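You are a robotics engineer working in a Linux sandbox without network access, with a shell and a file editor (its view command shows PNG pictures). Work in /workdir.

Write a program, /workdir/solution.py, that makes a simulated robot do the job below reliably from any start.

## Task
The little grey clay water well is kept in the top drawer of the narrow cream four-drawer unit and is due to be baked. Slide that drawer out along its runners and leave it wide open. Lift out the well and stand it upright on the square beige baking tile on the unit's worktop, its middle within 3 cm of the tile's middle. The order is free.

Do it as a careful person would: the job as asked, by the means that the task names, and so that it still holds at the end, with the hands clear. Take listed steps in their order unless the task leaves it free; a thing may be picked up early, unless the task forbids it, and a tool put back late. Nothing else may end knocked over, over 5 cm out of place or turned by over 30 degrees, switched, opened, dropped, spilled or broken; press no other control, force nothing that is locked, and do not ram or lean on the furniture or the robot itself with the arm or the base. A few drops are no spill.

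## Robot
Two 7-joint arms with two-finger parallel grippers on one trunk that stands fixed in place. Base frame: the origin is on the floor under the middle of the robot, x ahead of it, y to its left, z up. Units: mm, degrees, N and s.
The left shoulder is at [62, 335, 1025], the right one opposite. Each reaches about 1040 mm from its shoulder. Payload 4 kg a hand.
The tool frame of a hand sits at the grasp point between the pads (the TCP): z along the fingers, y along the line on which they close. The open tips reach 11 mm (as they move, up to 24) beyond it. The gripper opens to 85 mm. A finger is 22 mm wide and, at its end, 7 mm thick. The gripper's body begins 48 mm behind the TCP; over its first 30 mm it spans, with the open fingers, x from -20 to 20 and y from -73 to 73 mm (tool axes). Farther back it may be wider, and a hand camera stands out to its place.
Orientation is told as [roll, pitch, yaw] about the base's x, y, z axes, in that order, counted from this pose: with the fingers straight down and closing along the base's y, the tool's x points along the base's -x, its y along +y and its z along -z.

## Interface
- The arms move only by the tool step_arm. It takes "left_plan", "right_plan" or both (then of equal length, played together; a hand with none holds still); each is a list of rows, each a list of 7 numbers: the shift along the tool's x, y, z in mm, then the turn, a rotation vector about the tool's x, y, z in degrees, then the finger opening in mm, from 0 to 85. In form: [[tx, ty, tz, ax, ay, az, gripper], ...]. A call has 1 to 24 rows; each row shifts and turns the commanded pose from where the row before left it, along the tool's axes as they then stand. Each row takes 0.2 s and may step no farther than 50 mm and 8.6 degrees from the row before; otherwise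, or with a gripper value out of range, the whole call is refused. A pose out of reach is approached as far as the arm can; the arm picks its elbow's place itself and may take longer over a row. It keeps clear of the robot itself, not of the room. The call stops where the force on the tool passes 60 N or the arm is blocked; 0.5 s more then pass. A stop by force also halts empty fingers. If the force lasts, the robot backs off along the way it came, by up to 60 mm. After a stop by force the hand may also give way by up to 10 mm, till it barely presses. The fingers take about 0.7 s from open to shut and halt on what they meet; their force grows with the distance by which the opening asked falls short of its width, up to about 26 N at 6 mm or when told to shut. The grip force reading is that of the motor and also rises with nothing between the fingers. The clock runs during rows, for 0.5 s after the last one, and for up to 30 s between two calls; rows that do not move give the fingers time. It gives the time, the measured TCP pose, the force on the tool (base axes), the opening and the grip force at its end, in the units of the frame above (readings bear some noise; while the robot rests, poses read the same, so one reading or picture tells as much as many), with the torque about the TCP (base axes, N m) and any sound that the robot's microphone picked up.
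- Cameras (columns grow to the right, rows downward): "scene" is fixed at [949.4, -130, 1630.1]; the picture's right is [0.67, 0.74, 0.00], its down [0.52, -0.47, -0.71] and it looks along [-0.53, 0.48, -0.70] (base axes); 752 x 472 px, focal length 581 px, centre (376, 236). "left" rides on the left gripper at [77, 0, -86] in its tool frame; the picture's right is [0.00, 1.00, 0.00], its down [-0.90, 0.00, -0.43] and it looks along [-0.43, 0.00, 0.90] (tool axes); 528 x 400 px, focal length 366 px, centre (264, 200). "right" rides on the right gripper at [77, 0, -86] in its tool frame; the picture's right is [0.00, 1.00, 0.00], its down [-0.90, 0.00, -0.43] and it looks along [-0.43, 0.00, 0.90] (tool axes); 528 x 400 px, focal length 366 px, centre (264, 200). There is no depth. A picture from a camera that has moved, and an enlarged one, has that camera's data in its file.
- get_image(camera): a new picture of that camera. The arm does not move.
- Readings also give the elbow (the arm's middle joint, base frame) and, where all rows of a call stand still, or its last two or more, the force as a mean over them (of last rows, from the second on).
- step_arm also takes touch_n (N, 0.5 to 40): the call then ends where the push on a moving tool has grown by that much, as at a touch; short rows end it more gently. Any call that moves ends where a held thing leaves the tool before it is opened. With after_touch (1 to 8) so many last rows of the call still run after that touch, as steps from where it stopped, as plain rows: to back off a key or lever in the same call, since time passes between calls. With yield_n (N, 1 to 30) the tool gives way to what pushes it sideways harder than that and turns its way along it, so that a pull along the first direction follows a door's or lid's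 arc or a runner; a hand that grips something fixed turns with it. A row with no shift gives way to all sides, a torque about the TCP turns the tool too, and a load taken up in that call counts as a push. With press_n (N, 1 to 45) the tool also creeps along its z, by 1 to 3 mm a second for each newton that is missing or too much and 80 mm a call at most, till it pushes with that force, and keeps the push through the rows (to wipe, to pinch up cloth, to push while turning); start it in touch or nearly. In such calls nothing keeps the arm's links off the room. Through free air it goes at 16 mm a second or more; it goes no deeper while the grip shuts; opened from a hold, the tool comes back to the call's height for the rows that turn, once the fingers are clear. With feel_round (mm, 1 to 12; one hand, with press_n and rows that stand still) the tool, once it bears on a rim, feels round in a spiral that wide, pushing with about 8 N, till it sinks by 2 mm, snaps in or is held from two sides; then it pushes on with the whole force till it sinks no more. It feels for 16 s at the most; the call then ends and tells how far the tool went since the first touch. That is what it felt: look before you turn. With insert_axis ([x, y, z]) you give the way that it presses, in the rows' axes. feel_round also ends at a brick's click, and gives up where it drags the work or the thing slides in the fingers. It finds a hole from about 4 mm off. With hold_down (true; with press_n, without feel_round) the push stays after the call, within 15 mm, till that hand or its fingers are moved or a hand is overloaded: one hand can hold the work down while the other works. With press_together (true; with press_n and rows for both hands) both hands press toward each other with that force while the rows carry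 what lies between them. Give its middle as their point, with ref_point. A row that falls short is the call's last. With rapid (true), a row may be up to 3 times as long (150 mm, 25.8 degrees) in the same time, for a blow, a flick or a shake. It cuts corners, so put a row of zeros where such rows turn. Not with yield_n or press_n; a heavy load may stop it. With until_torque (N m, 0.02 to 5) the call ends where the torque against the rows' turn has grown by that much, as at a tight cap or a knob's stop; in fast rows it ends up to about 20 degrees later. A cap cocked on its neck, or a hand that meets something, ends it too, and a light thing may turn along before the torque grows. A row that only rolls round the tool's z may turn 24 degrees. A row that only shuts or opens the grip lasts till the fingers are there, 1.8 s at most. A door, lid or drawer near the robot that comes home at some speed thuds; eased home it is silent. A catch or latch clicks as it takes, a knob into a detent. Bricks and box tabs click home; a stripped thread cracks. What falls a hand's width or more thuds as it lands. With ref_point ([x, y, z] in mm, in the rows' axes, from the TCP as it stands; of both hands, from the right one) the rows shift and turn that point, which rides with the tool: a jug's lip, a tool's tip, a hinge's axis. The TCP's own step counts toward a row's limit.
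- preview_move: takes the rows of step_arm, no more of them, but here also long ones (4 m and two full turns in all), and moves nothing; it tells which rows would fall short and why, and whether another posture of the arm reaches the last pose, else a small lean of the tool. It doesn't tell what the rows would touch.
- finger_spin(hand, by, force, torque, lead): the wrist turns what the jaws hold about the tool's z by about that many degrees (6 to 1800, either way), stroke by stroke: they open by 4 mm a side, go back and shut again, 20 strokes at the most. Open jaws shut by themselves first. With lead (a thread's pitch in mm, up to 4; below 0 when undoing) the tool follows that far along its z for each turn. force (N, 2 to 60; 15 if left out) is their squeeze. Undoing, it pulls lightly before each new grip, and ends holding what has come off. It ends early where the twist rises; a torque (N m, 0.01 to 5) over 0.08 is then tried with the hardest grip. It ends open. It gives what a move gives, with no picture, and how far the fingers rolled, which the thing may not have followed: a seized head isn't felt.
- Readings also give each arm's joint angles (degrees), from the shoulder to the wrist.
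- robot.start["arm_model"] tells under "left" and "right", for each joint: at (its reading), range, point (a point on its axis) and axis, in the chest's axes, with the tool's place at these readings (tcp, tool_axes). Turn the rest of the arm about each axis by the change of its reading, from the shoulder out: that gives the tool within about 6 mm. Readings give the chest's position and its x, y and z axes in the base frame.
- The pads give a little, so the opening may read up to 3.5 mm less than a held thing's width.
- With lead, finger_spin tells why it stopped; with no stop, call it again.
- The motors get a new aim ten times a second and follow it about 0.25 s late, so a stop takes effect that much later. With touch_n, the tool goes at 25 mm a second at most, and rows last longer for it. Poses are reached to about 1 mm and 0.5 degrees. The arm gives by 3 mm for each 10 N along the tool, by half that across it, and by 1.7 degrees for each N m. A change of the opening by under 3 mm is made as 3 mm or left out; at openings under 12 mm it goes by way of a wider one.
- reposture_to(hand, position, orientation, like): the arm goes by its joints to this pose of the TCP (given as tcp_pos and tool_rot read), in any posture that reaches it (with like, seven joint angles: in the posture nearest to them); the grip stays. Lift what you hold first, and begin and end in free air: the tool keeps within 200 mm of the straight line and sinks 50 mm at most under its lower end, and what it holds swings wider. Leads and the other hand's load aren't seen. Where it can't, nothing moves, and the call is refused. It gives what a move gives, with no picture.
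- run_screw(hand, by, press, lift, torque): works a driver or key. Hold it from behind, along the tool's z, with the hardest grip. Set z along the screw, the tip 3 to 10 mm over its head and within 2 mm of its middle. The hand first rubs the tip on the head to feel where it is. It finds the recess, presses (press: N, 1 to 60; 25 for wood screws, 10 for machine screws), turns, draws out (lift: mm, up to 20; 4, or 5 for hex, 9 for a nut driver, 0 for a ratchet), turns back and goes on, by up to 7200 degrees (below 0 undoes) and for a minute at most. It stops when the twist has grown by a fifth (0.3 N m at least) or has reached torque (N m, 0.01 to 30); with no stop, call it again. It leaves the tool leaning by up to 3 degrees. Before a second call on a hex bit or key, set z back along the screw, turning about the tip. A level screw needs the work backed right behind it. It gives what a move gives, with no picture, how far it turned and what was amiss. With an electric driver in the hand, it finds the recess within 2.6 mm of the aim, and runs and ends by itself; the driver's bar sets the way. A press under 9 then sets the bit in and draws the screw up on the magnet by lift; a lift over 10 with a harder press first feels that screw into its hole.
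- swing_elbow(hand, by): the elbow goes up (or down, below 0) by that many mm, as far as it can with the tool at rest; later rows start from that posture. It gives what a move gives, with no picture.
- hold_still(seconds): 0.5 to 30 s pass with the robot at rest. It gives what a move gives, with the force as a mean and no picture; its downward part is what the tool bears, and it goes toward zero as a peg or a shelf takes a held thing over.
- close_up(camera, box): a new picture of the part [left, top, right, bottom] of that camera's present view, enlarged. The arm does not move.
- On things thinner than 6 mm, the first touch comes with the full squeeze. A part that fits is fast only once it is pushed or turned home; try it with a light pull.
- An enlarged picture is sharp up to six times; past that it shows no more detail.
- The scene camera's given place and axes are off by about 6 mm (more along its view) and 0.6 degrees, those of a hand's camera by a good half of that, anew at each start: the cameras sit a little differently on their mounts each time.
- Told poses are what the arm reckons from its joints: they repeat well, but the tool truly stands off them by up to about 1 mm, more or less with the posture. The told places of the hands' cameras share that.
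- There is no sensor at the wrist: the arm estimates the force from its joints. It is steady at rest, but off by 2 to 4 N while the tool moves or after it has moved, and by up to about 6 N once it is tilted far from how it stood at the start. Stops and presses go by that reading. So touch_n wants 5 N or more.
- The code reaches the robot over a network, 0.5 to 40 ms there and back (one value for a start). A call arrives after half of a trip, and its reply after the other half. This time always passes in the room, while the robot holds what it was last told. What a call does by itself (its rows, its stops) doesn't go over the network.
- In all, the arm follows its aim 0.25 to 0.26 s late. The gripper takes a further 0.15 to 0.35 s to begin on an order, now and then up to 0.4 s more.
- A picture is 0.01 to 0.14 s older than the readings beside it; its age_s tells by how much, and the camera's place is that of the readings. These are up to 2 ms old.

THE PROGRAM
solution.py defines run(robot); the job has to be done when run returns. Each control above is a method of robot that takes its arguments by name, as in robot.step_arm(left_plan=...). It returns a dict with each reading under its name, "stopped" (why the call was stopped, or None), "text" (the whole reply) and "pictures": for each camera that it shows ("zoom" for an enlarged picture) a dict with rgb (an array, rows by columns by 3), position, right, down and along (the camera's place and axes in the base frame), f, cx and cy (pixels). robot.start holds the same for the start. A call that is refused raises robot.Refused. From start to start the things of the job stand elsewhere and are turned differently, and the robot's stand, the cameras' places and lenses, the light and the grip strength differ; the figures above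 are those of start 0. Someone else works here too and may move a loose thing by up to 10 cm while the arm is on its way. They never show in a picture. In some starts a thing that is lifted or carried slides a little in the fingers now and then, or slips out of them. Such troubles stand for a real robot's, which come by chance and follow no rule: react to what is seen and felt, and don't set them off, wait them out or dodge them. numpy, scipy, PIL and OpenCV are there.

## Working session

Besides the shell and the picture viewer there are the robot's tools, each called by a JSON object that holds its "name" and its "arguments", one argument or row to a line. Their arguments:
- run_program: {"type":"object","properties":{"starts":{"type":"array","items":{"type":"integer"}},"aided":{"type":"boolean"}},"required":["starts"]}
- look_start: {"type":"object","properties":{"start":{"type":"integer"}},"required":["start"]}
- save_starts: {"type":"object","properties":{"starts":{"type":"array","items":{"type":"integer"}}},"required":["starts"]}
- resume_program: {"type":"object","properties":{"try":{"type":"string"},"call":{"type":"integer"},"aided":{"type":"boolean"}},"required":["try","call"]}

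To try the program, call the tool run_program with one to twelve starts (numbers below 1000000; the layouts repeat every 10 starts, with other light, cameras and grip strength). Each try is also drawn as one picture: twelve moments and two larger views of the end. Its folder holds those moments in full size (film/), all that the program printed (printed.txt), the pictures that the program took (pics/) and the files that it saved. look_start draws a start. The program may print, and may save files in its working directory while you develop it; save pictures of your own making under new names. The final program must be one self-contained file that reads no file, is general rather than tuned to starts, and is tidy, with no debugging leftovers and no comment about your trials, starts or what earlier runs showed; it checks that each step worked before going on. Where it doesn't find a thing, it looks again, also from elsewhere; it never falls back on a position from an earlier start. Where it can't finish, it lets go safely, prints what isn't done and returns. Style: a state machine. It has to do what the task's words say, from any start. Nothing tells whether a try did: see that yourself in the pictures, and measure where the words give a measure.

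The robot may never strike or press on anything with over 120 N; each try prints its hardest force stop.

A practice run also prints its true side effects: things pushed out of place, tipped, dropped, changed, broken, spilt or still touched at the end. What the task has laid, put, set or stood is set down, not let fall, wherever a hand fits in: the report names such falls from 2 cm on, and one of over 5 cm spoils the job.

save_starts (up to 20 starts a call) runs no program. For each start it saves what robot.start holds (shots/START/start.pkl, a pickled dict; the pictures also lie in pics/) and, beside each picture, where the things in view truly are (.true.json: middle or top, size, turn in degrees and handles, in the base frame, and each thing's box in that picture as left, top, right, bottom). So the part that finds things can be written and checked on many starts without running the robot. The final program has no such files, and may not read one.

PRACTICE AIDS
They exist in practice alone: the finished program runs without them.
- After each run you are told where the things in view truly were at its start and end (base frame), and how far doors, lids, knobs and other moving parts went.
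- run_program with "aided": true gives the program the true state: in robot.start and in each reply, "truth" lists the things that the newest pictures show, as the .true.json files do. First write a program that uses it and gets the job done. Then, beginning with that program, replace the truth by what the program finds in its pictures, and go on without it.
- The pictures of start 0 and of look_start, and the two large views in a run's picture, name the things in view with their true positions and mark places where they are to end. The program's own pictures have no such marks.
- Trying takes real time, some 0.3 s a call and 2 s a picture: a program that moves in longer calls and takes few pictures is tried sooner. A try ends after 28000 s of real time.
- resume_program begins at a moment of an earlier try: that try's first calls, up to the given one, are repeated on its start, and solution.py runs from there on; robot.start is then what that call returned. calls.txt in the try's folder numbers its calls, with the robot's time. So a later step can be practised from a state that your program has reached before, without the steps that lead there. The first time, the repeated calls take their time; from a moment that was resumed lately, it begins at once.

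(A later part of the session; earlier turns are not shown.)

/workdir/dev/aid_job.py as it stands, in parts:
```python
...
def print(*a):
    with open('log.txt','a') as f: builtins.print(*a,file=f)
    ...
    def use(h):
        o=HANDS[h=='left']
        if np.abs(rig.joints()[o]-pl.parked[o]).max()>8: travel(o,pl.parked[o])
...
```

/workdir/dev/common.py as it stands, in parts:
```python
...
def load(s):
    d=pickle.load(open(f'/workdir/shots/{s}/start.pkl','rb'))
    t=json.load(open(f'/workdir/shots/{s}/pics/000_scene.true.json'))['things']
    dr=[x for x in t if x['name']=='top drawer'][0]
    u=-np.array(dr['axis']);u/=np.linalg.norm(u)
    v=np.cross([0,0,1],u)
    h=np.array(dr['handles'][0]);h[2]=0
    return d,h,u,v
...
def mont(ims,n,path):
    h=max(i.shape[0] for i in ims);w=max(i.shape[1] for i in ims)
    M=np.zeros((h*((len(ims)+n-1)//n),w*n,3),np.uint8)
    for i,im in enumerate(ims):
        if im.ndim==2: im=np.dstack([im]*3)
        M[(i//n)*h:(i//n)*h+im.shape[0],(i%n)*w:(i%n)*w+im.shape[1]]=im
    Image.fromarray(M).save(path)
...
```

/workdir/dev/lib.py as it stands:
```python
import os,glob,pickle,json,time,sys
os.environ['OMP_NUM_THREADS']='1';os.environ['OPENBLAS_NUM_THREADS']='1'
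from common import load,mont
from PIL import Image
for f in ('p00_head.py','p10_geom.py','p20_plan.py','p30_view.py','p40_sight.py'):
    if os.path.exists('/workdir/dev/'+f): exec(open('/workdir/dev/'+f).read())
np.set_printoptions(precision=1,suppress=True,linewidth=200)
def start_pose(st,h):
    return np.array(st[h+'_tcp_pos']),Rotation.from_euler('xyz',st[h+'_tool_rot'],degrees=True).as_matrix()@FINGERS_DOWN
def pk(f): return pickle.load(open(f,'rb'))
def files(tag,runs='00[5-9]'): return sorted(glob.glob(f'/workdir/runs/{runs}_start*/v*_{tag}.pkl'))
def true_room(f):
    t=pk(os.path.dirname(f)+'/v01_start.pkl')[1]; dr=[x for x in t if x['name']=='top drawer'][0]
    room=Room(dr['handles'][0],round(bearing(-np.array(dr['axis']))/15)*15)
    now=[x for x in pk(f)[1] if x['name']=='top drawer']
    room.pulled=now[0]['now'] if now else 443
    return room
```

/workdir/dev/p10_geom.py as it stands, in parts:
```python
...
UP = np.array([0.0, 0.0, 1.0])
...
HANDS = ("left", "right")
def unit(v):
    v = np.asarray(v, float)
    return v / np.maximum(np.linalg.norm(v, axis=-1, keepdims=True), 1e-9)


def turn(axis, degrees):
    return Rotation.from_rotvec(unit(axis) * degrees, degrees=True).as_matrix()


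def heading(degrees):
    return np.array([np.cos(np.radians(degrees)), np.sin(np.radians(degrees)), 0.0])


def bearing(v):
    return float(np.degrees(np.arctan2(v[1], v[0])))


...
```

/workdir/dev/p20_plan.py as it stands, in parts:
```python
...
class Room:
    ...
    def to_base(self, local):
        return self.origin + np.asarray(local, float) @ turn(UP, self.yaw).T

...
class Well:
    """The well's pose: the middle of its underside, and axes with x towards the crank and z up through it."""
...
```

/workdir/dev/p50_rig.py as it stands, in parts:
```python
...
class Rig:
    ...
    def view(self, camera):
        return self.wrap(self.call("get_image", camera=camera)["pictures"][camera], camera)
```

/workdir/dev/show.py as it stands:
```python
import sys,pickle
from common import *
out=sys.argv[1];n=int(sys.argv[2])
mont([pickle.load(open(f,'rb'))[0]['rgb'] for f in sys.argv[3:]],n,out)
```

View /tmp/a.png

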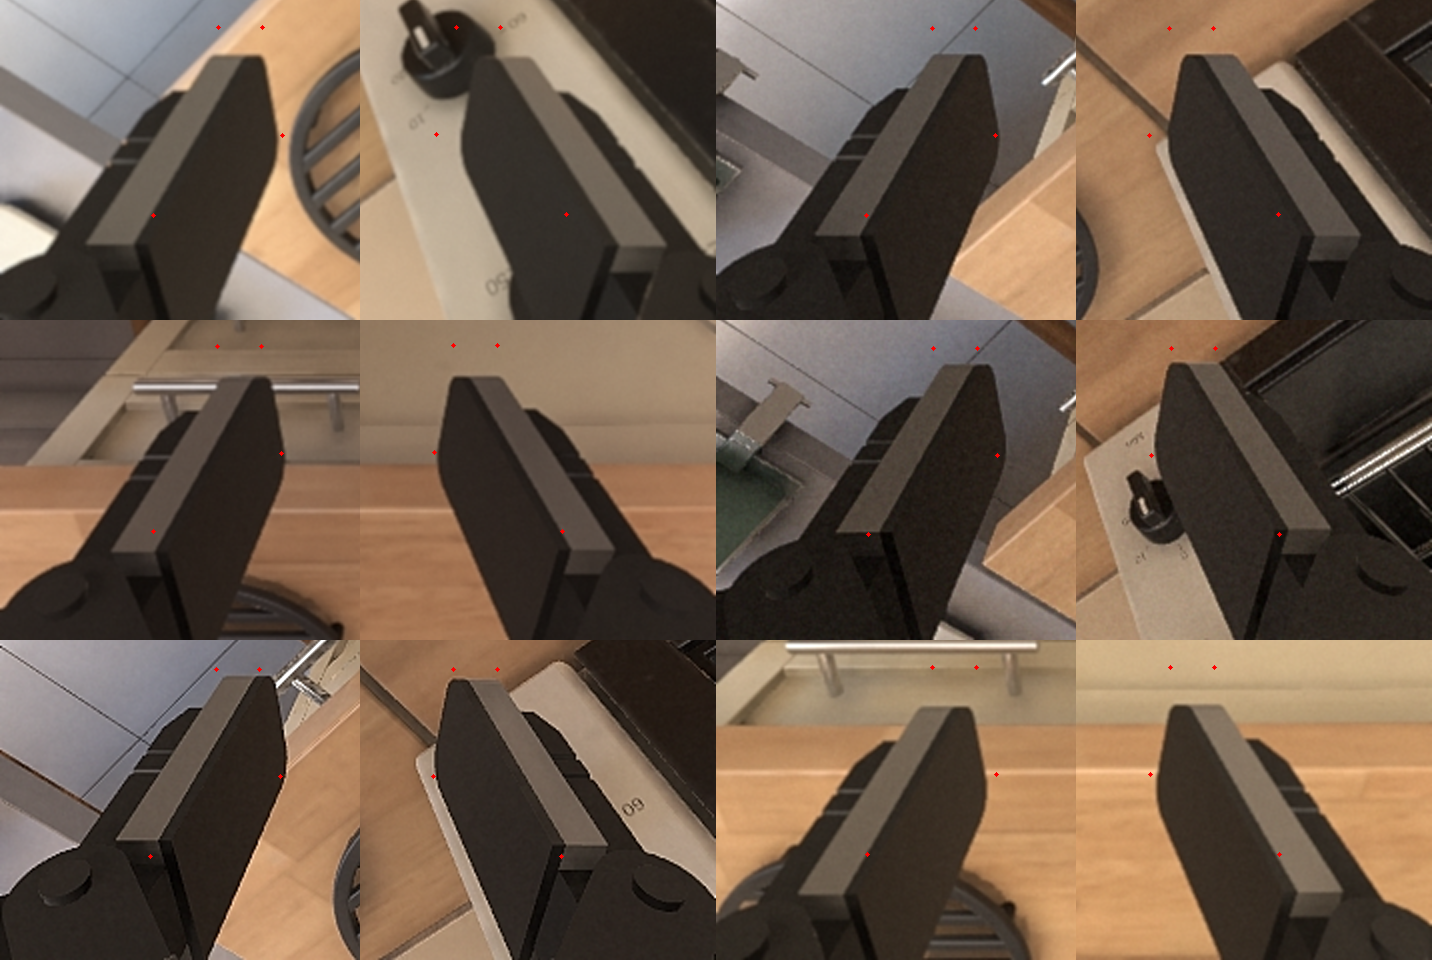

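```bash
cd /workdir/dev && cat > p30_view.py <<'EOF'


# ---------------------------------------------------------------- pictures

def ramp(value, low, high):
    return np.clip((value - low) / (high - low), 0.0, 1.0)


def line(start, end, count):
    return np.linspace(np.array(start, float), np.array(end, float), count)


def search(score, guess, spans, steps=9, rounds=3):
    """Coarse-to-fine grid search. score takes rows of parameters; returns the best row and its score."""
    best, spans = np.array(guess, float), np.array(spans, float)
    grid = np.stack(np.meshgrid(*[np.linspace(-1, 1, steps)] * len(best)), axis=-1).reshape(-1, len(best))
    for _ in range(rounds):
        rows = best + grid * spans
        scores = score(rows)
        best, spans = rows[np.argmax(scores)], spans * 2.5 / (steps - 1)
    return best, float(scores.max())


class View:
    """A picture with its camera. What the hand's own fingers hide is marked as unseen."""

    def __init__(self, picture, hand_pose=None, opening=85.0, mount_error=(0.0, 0.0, 0.0)):
        self.rgb = np.ascontiguousarray(picture["rgb"])
        self.position = np.array(picture["position"], float)
        self.axes = np.column_stack([picture["right"], picture["down"], picture["along"]])
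        self.focal, self.centre = picture["f"], np.array([picture["cx"], picture["cy"]]) - 0.5
        self.seen = np.ones(self.rgb.shape[:2], np.uint8)
        red, green, blue = cv2.split(np.log(cv2.GaussianBlur(self.rgb.astype(np.float32), (0, 0), 0.7) + 10))
        self.light, self.redness, self.yellowness = (red + green + blue) / 3, red - green, green - blue
        if hand_pose is not None:
            self.position += hand_pose[1] @ mount_error
            self._hide_fingers(*hand_pose, opening / 2)

    def _hide_fingers(self, tcp, tool, half):
        tip = 25.5 - 13.0 * (half / 42.5) ** 3
        for side in (-1, 1):
            pad = [(x, side * y, z) for x in (-12, 12) for y in (half - 1, half + 12) for z in (tip, tip - 44)]
            link = [(x, side * y, z) for x in (-18, 18) for y, z in
                    ((half - 1, tip - 42), (half + 32, tip - 42), (75, -60), (5, -52))]
            for part in (pad, link):
                outline = cv2.convexHull(self.project(tcp + np.array(part) @ tool.T).astype(np.int32))
                cv2.fillConvexPoly(self.seen, outline, 0)

    def project(self, points):
        local = (np.asarray(points, float) - self.position) @ self.axes
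        return np.clip(self.centre + self.focal * local[..., :2] / np.maximum(local[..., 2:], 5.0), -9999, 9999)

    def on_level(self, pixel, height):
        """Where the line of sight through the pixel meets the level plane."""
        ray = self.axes @ np.append((np.asarray(pixel) - self.centre) / self.focal, 1.0)
        return self.position + ray * (height - self.position[2]) / min(ray[2], -1e-6)

    def sample(self, image, points):
        """The values of an image of this view at a table of points, and which of the points are seen."""
        at = self.project(points).astype(np.float32)
        return (cv2.remap(image, at, None, cv2.INTER_LINEAR, borderMode=cv2.BORDER_REPLICATE),
                cv2.remap(self.seen, at, None, cv2.INTER_NEAREST) > 0)

    def contrast(self, image, high, low, scale):
        """For each row of point pairs, the share of pairs at which the image steps down by clearly more than scale."""
        (above, seen_above), (below, seen_below) = self.sample(image, high), self.sample(image, low)
        return (np.tanh((above - below) / scale) * (seen_above & seen_below)).mean(axis=1)
EOF
cat > p40_sight.py <<'EOF'


def find_mount_error(view, tcp, tool):
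    """How far the hand camera sits off its told place, in tool axes, from the edges of the open pads."""
    edges = [(line((11, 43.7, -24), (11, 43.7, 6), 12), (0, 0.7, 0)),  # round the pale flank of the pad
             (line((11, 49.7, -24), (11, 49.7, -6), 8), (0, -0.7, 0)),
             (line((11, 44.5, -26.5), (11, 49, -26.5), 8), (0, 0, 0.9)),
             (line((7, 42.5, 11), (-7, 42.5, 11), 6), (0, -0.7, 0)),  # its outline against the room
             (line((-11, 42.5, 6), (-11, 42.5, -10), 6), (0, -0.7, 0)),
             (line((11, 44.5, 10.5), (11, 48.5, 10.5), 4), (0, 0, 1.2))]
    brighter, darker = (tcp + np.vstack([(points + sign * np.array(step)) * (1, side, 1) for points, step in edges
                                         for side in (-1, 1)]) @ tool.T for sign in (1, -1))

    def score(errors):
        shifts = (errors @ tool.T)[:, None]
        return view.contrast(view.light, brighter - shifts, darker - shifts, 0.3)

    return search(score, (0, 0, 0), (12, 12, 12), steps=25, rounds=2)
EOF
cat > c1.py <<'EOF'
from lib import *
ims=[];E=[]
for s in range(20):
    st=load(s)[0]
    for h in HANDS:
        c=st['pictures'][h]; p,R=start_pose(st,h); v=View(c); t=time.time()
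        e,sc=find_mount_error(v,p,R); E.append([*e,sc*10]); v=View(c,(p,R),85,e)
        im=cv2.resize(v.rgb,None,fx=2,fy=2,interpolation=cv2.INTER_CUBIC)
        for sd in(-1,1):
            for P in[(-11,42.5,11),(11,42.5,11),(11,49.7,11),(11,43.7,-26.5),(11,49.7,-26.5),(-11,42.5,-10)]:
                x,y=(v.project(p+R@(np.array(P)*[1,sd,1]))+.5)*2; cv2.circle(im,(int(x),int(y)),2,(255,0,0),-1)
        cs,_=cv2.findContours(cv2.resize(1-v.seen,None,fx=2,fy=2,interpolation=0),0,2); cv2.drawContours(im,cs,-1,(0,255,0),1)
        ims.append((sc,np.hstack([im[480:,0:360],im[480:,700:]])))
E=np.array(E);print(time.time()-t);print(E.T);print(E.mean(0),E.std(0))
ims.sort(key=lambda x:x[0]);mont([i[1] for i in ims[:4]+ims[-2:]],2,'/tmp/a.png')
EOF
python c1.py
```

```text
0.23911142349243164
[[-0.6  4.4  0.8  1.   3.7  4.1  2.1  1.1  1.4  0.4  2.8 -1.8  0.2  5.  -0.8 -1.9  1.3  0.4 -1.2  0.5 -4.6  5.1  2.3  6.4  1.6  0.5 -1.8  1.5  3.2 -0.8  0.1 -2.6  1.   1.8  1.3  1.7  1.7  0.1 -3.6
   1.5]
 [-1.8 -2.8 -1.7 -4.3 -0.7  1.1 -1.1 -0.7 -0.6 -1.2  0.3  5.3  1.  -0.4 -0.1 -2.3  1.8  1.1 -3.1  3.7 -1.6 -2.3  1.2  0.   1.4 -2.7  1.7  0.  -1.7  4.3  2.   1.4 -2.7 -2.1 -3.1 -2.4  3.1 -1.5  3.8
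  -1.4]
 [ 5.2 -3.9  2.3 -2.5 -0.4 -1.4 -2.2  2.6 -3.3  1.9  3.5  3.6  4.8 -2.9  4.2 -2.5  5.4  4.   0.8  1.9 10.9  1.4 -4.3  0.7  5.7  1.4  2.8 -1.3 -1.1  5.5  0.5  1.8  1.1 -3.7 -3.2  3.7  0.3 -5.1  2.1
  -4. ]
 [ 8.3  8.8  8.7  8.9  8.7  9.   8.2  8.3  8.9  7.7  8.7  9.1  8.7  8.9  8.8  9.1  8.7  8.8  6.4  8.8  7.1  8.8  8.8  8.9  9.1  8.9  8.8  8.4  6.6  8.9  8.9  9.   8.6  9.   8.9  8.8  8.8  9.1  7.9
   8.6]]
[ 1.  -0.2  0.9  8.6] [2.3 2.2 3.5 0.6]
```

View /tmp/a.png

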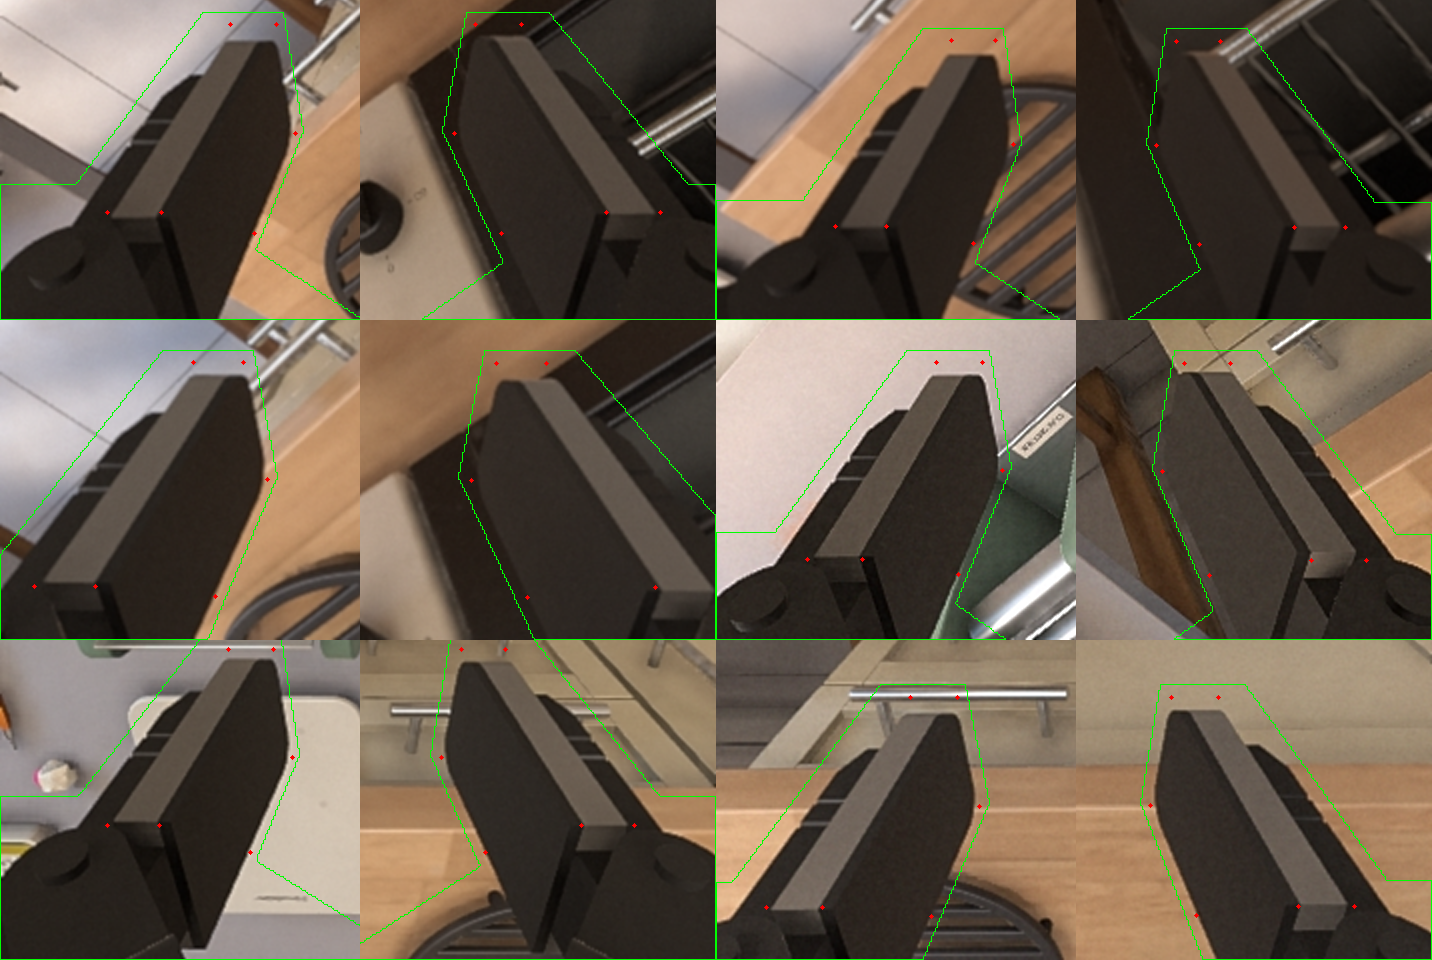

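```bash
cd /workdir/dev && cat > c2.py <<'EOF'
from lib import *
D=[]
for s in range(20):
    st=load(s)[0]
    for h in HANDS:
        p,R=start_pose(st,h); D.append((View(st['pictures'][h]),p,R))
edges=[[line((11, 43.7, -24), (11, 43.7, 4), 12), (0, 0.7, 0)],[line((11, 49.4, -24), (11, 49.4, -8), 8), (0, -0.7, 0)],
 [line((11, 44.5, -26.5), (11, 48.5, -26.5), 8), (0, 0, 0.9)],[line((7, 42.5, 10), (-7, 42.5, 10), 6), (0, -0.7, 0)],
 [line((-11, 42.5, 4), (-11, 42.5, -10), 6), (0, -0.7, 0)],[line((11, 44.5, 8), (11, 48.5, 8), 4), (0, 0, 1.2)]]
def pts(edges,sign,p,R): return p+np.vstack([(q+sign*np.array(st))*(1,sd,1) for q,st in edges for sd in(-1,1)])@R.T
for it in range(2):
    E=[]
    for v,p,R in D:
        a,b=pts(edges,1,p,R),pts(edges,-1,p,R)
        e,sc=search(lambda e:v.contrast(v.light,a-(e@R.T)[:,None],b-(e@R.T)[:,None],0.6),(0,0,0),(12,12,12),25,2); E.append([*e,sc*10])
    E=np.array(E); print(E.mean(0),E.std(0),E[:,3].min())
    for ed in edges:
        offs=np.linspace(-2,2,21); tot=0; n=unit(ed[1])
        for (v,p,R),e in zip(D,E[:,:3]):
            sh=[[ed[0]+o*n,ed[1]] for o in offs]
            tot=tot+v.contrast(v.light,np.array([pts([x],1,p,R) for x in sh])-R@e,np.array([pts([x],-1,p,R) for x in sh])-R@e,0.6)/40
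        ed[0]=ed[0]+offs[np.argmax(tot)]*n; print('  ',ed[0][0],ed[0][-1],round(tot.max(),2))
EOF
python c2.py
```

```text
[ 0.8 -0.2  1.1  7.8] [2.3 2.2 3.5 0.6] 5.90116024017334
   [ 11.   43.9 -24. ] [11.  43.9  4. ] 0.85
   [ 11.   49.2 -24. ] [11.  49.2 -8. ] 0.84
   [ 11.   44.5 -26.5] [ 11.   48.5 -26.5] 0.75
   [ 7.  42.1 10. ] [-7.  42.1 10. ] 0.84
   [-11.   42.7   4. ] [-11.   42.7 -10. ] 0.82
   [11.  44.5  7.6] [11.  48.5  7.6] 0.48
[ 0.8 -0.2  1.2  7.9] [2.3 2.2 3.6 0.6] 5.9879738092422485
   [ 11.   43.9 -24. ] [11.  43.9  4. ] 0.85
   [ 11.   49.2 -24. ] [11.  49.2 -8. ] 0.84
   [ 11.   44.5 -26.5] [ 11.   48.5 -26.5] 0.75
   [ 7.  42.1 10. ] [-7.  42.1 10. ] 0.84
   [-11.   42.7   4. ] [-11.   42.7 -10. ] 0.82
   [11.  44.5  7.6] [11.  48.5  7.6] 0.49
```

```bash
cd /workdir/dev && cat > p40_sight.py <<'EOF'


def find_mount_error(view, tcp, tool):
    """How far the hand camera sits off its told place, in tool axes, from the edges of the open pads."""
    edges = [(line((11, 43.9, -25), (11, 43.9, 3), 12), (0, 0.7, 0)),  # round the pale flank of the pad
             (line((11, 49.2, -25), (11, 49.2, -9), 8), (0, -0.7, 0)),
             (line((11, 44.5, -27.5), (11, 48.5, -27.5), 8), (0, 0, 0.9)),
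             (line((7, 42.1, 9), (-7, 42.1, 9), 6), (0, -0.7, 0)),  # its outline against the room
             (line((-11, 42.7, 3), (-11, 42.7, -11), 6), (0, -0.7, 0)),
             (line((11, 44.5, 6.6), (11, 48.5, 6.6), 4), (0, 0, 1.2))]
    brighter, darker = (tcp + np.vstack([(points + sign * np.array(step)) * (1, side, 1) for points, step in edges
                                         for side in (-1, 1)]) @ tool.T for sign in (1, -1))

    def score(errors):
        shifts = (errors @ tool.T)[:, None]
        return view.contrast(view.light, brighter - shifts, darker - shifts, 0.6)

    return search(score, (0, 0, 0), (12, 12, 12), steps=25, rounds=2)
EOF
cat >> lib.py <<'EOF'
import re,functools
@functools.lru_cache(None)
def mounts(s):
    st=load(s)[0]
    return {h:find_mount_error(View(st['pictures'][h]),*start_pose(st,h))[0] for h in HANDS}
def which_hand(f):
    d=os.path.dirname(f); n=int(os.path.basename(f)[1:3])
    cams=re.findall(r'(?:get_image|close_up).*?(left|right|scene)',open(d+'/calls.txt').read())
    return cams[n-1]
def vw(f,cal=True):
    c,t,hp,tag=pk(f); s=int(re.search(r'start(\d+)',f).group(1))
    if hp is None: return View(c)
    return View(c,hp[0],hp[1],mounts(s)[which_hand(f)] if cal else np.zeros(3))
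def true_well(f):
    x=[x for x in pk(f)[1] if x['name']=='clay water well']
    if not x: return None
    x=x[0]; A=turn(UP,x['yaw']); z=x['foot_top_z'][0]
    return Well(np.array([*x['centre'][:2],z])-1.5*A[:,0],A,z)
EOF
head -12 ../runs/007_start11/calls.txt | cut -c1-150; cat > c3.py <<'EOF'
from lib import *
import matplotlib; matplotlib.use('Agg'); import matplotlib.pyplot as plt
S={k:[] for k in('green','stone','brown','rope','floor','wood','tile','ruler','pencil')}
for f in files('hover')+files('near')+files('zdrawer')+files('after'):
    v=vw(f); w=true_well(f)
    if w is None: continue
    def add(k,P):
        P=np.array(P,float)[None]; a=[v.sample(i,P) for i in(v.light,v.redness,v.yellowness)]
        m=a[0][1][0]
        if m.sum(): S[k].append([np.median(x[0][0][m]) for x in a])
    t=unit((v.position-w.base)*[1,1,0]); b=bearing(t)
    add('green',[w.base+19*heading(b+a)+UP*2 for a in range(-50,51,10)])
    add('stone',[w.base+14.5*heading(b+a)+UP*21 for a in range(-90,91,10)])
    add('brown',[w.base+w.axes@[s*14.3,0,z] for s in(-1,1) for z in(35,40,45,47)])
    add('rope',[w.base+w.axes@[x,0,48] for x in(-2,0,2)])
    add({728:'floor',870:'wood',876:'tile'}[round(w.floor)],[w.base+27*heading(b+a) for a in range(-70,71,10)])
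    for x in pk(f)[1]:
        if x['name'] in('ruler','pencil'): add(x['name'],[np.array(x['centre'])+k*heading(x['yaw']) for k in range(-50,50,5)])
for f in files('start')+files('over')+files('over_s'):
    v=vw(f); r=true_room(f)
    def add(k,P):
        P=np.array(P,float)[None]; a=[v.sample(i,P) for i in(v.light,v.redness,v.yellowness)]
        m=a[0][1][0]
        if m.sum()>3: S[k].append([np.median(x[0][0][m]) for x in a])
    add('tile',[r.to_base([335+a,35+b,876]) for a in(-50,0,50) for b in(-50,0,50)])
    add('wood',[r.to_base([335+a,-90,870]) for a in range(-80,60,10)])
    add('wood',[r.to_base([440,b,870]) for b in range(0,120,10)])
fig,ax=plt.subplots(1,2,figsize=(14,6))
for k,x in S.items():
    x=np.array(x)
    if len(x): ax[0].scatter(x[:,1],x[:,2],label=k,s=12); ax[1].scatter(x[:,1]+x[:,2],x[:,0],s=12)
ax[0].legend();ax[0].set_xlabel('redness');ax[0].set_ylabel('yellowness');ax[1].set_xlabel('R/B');ax[1].set_ylabel('light');ax[0].grid();ax[1].grid();plt.tight_layout();plt.savefig('/tmp/a.png')
EOF
python c3.py
```

```text
1 0.1 s get_image
2 4.7 s reposture_to
3 7.1 s reposture_to
4 10.3 s reposture_to
5 14.1 s reposture_to
6 17.0 s reposture_to
7 17.0 s get_image
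8 18.3 s step_arm
9 18.3 s get_image
10 20.7 s step_arm
11 22.0 s step_arm
12 24.3 s step_armTraceback (most recent call last):
  File "/workdir/dev/c3.py", line 2, in <module>
    import matplotlib; matplotlib.use('Agg'); import matplotlib.pyplot as plt
    ^^^^^^^^^^^^^^^^^
ModuleNotFoundError: No module named 'matplotlib'
```

```bash
cd /workdir/dev && ls ../runs/007_start11/pics | head -5; python - <<'EOF'
l=open('lib.py').read()
i=l.index("def which_hand"); j=l.index("def vw(")
l=l[:i]+'''def which_hand(f):
    d=os.path.dirname(f); n=int(os.path.basename(f)[1:3]); k=n
    while pk(glob.glob(f'{d}/v{k:02d}_*')[0])[3].startswith('z'): k-=1
    c=pk(glob.glob(f'{d}/v{k:02d}_*')[0])[0]
    for j in sorted(glob.glob(d+'/pics/*_left.json')+glob.glob(d+'/pics/*_right.json')):
        if np.allclose(json.load(open(j))['position'],c['position'],atol=.2): return j.split('_')[-1][:-5]
    raise KeyError(f)
'''+l[j:]
open('lib.py','w').write(l)
c=open('c3.py').read()
c=c.replace("import matplotlib; matplotlib.use('Agg'); import matplotlib.pyplot as plt\n","")
c=c[:c.index("fig,ax=")]+'''for k,x in S.items():
    x=np.array(x)
    if len(x): print(k,len(x),*[f"{n} "+str(np.round(np.percentile(x[:,i],[0,10,50,90,100]),2).tolist()) for i,n in enumerate(('L','red','yel'))])
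'''
open('c3.py','w').write(c)
EOF
python c3.py
```

```text
000_left.json
000_left.png
000_right.json
000_right.png
000_scene.json
green 50 L [3.48, 3.64, 3.99, 4.29, 4.49] red [-0.12, -0.09, -0.05, -0.02, 0.09] yel [0.4, 1.18, 1.37, 1.62, 1.75]
stone 50 L [3.53, 4.17, 4.38, 4.58, 4.73] red [0.13, 0.15, 0.17, 0.2, 0.23] yel [0.09, 0.12, 0.16, 0.21, 0.3]
brown 50 L [3.64, 3.79, 4.06, 4.26, 4.39] red [0.32, 0.42, 0.63, 0.68, 0.71] yel [0.23, 0.35, 0.49, 0.58, 0.62]
rope 50 L [4.03, 4.45, 4.78, 5.0, 5.04] red [0.17, 0.26, 0.32, 0.36, 0.41] yel [0.16, 0.35, 0.49, 0.54, 0.58]
floor 24 L [4.55, 4.81, 5.03, 5.25, 5.35] red [0.06, 0.08, 0.12, 0.15, 0.18] yel [0.07, 0.09, 0.14, 0.16, 0.19]
wood 92 L [3.61, 4.7, 4.89, 5.07, 5.31] red [0.11, 0.2, 0.28, 0.32, 0.35] yel [0.12, 0.24, 0.29, 0.34, 0.38]
tile 51 L [4.55, 4.75, 4.96, 5.15, 5.25] red [0.1, 0.12, 0.19, 0.25, 0.4] yel [0.12, 0.18, 0.21, 0.26, 0.3]
ruler 12 L [4.19, 4.35, 4.71, 5.0, 5.44] red [0.07, 0.23, 0.25, 0.3, 0.31] yel [0.26, 0.61, 0.86, 0.91, 0.92]
pencil 3 L [4.12, 4.15, 4.26, 4.51, 4.57] red [0.69, 0.76, 1.06, 1.13, 1.15] yel [0.09, 0.11, 0.19, 0.23, 0.25]
```

```bash
cd /workdir/dev && python show.py /tmp/a.png 4 ../runs/007_start{11,12,16,18}/v02_handle.pkl ../runs/007_start{11,12,16,18}/v03_handle2.pkl ../runs/007_start11/v21_over.pkl ../runs/007_start12/v13_over.pkl ../runs/005_start0/v*_over.pkl ../runs/007_start18/v15_after.pkl
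```

```text
(no output)
```

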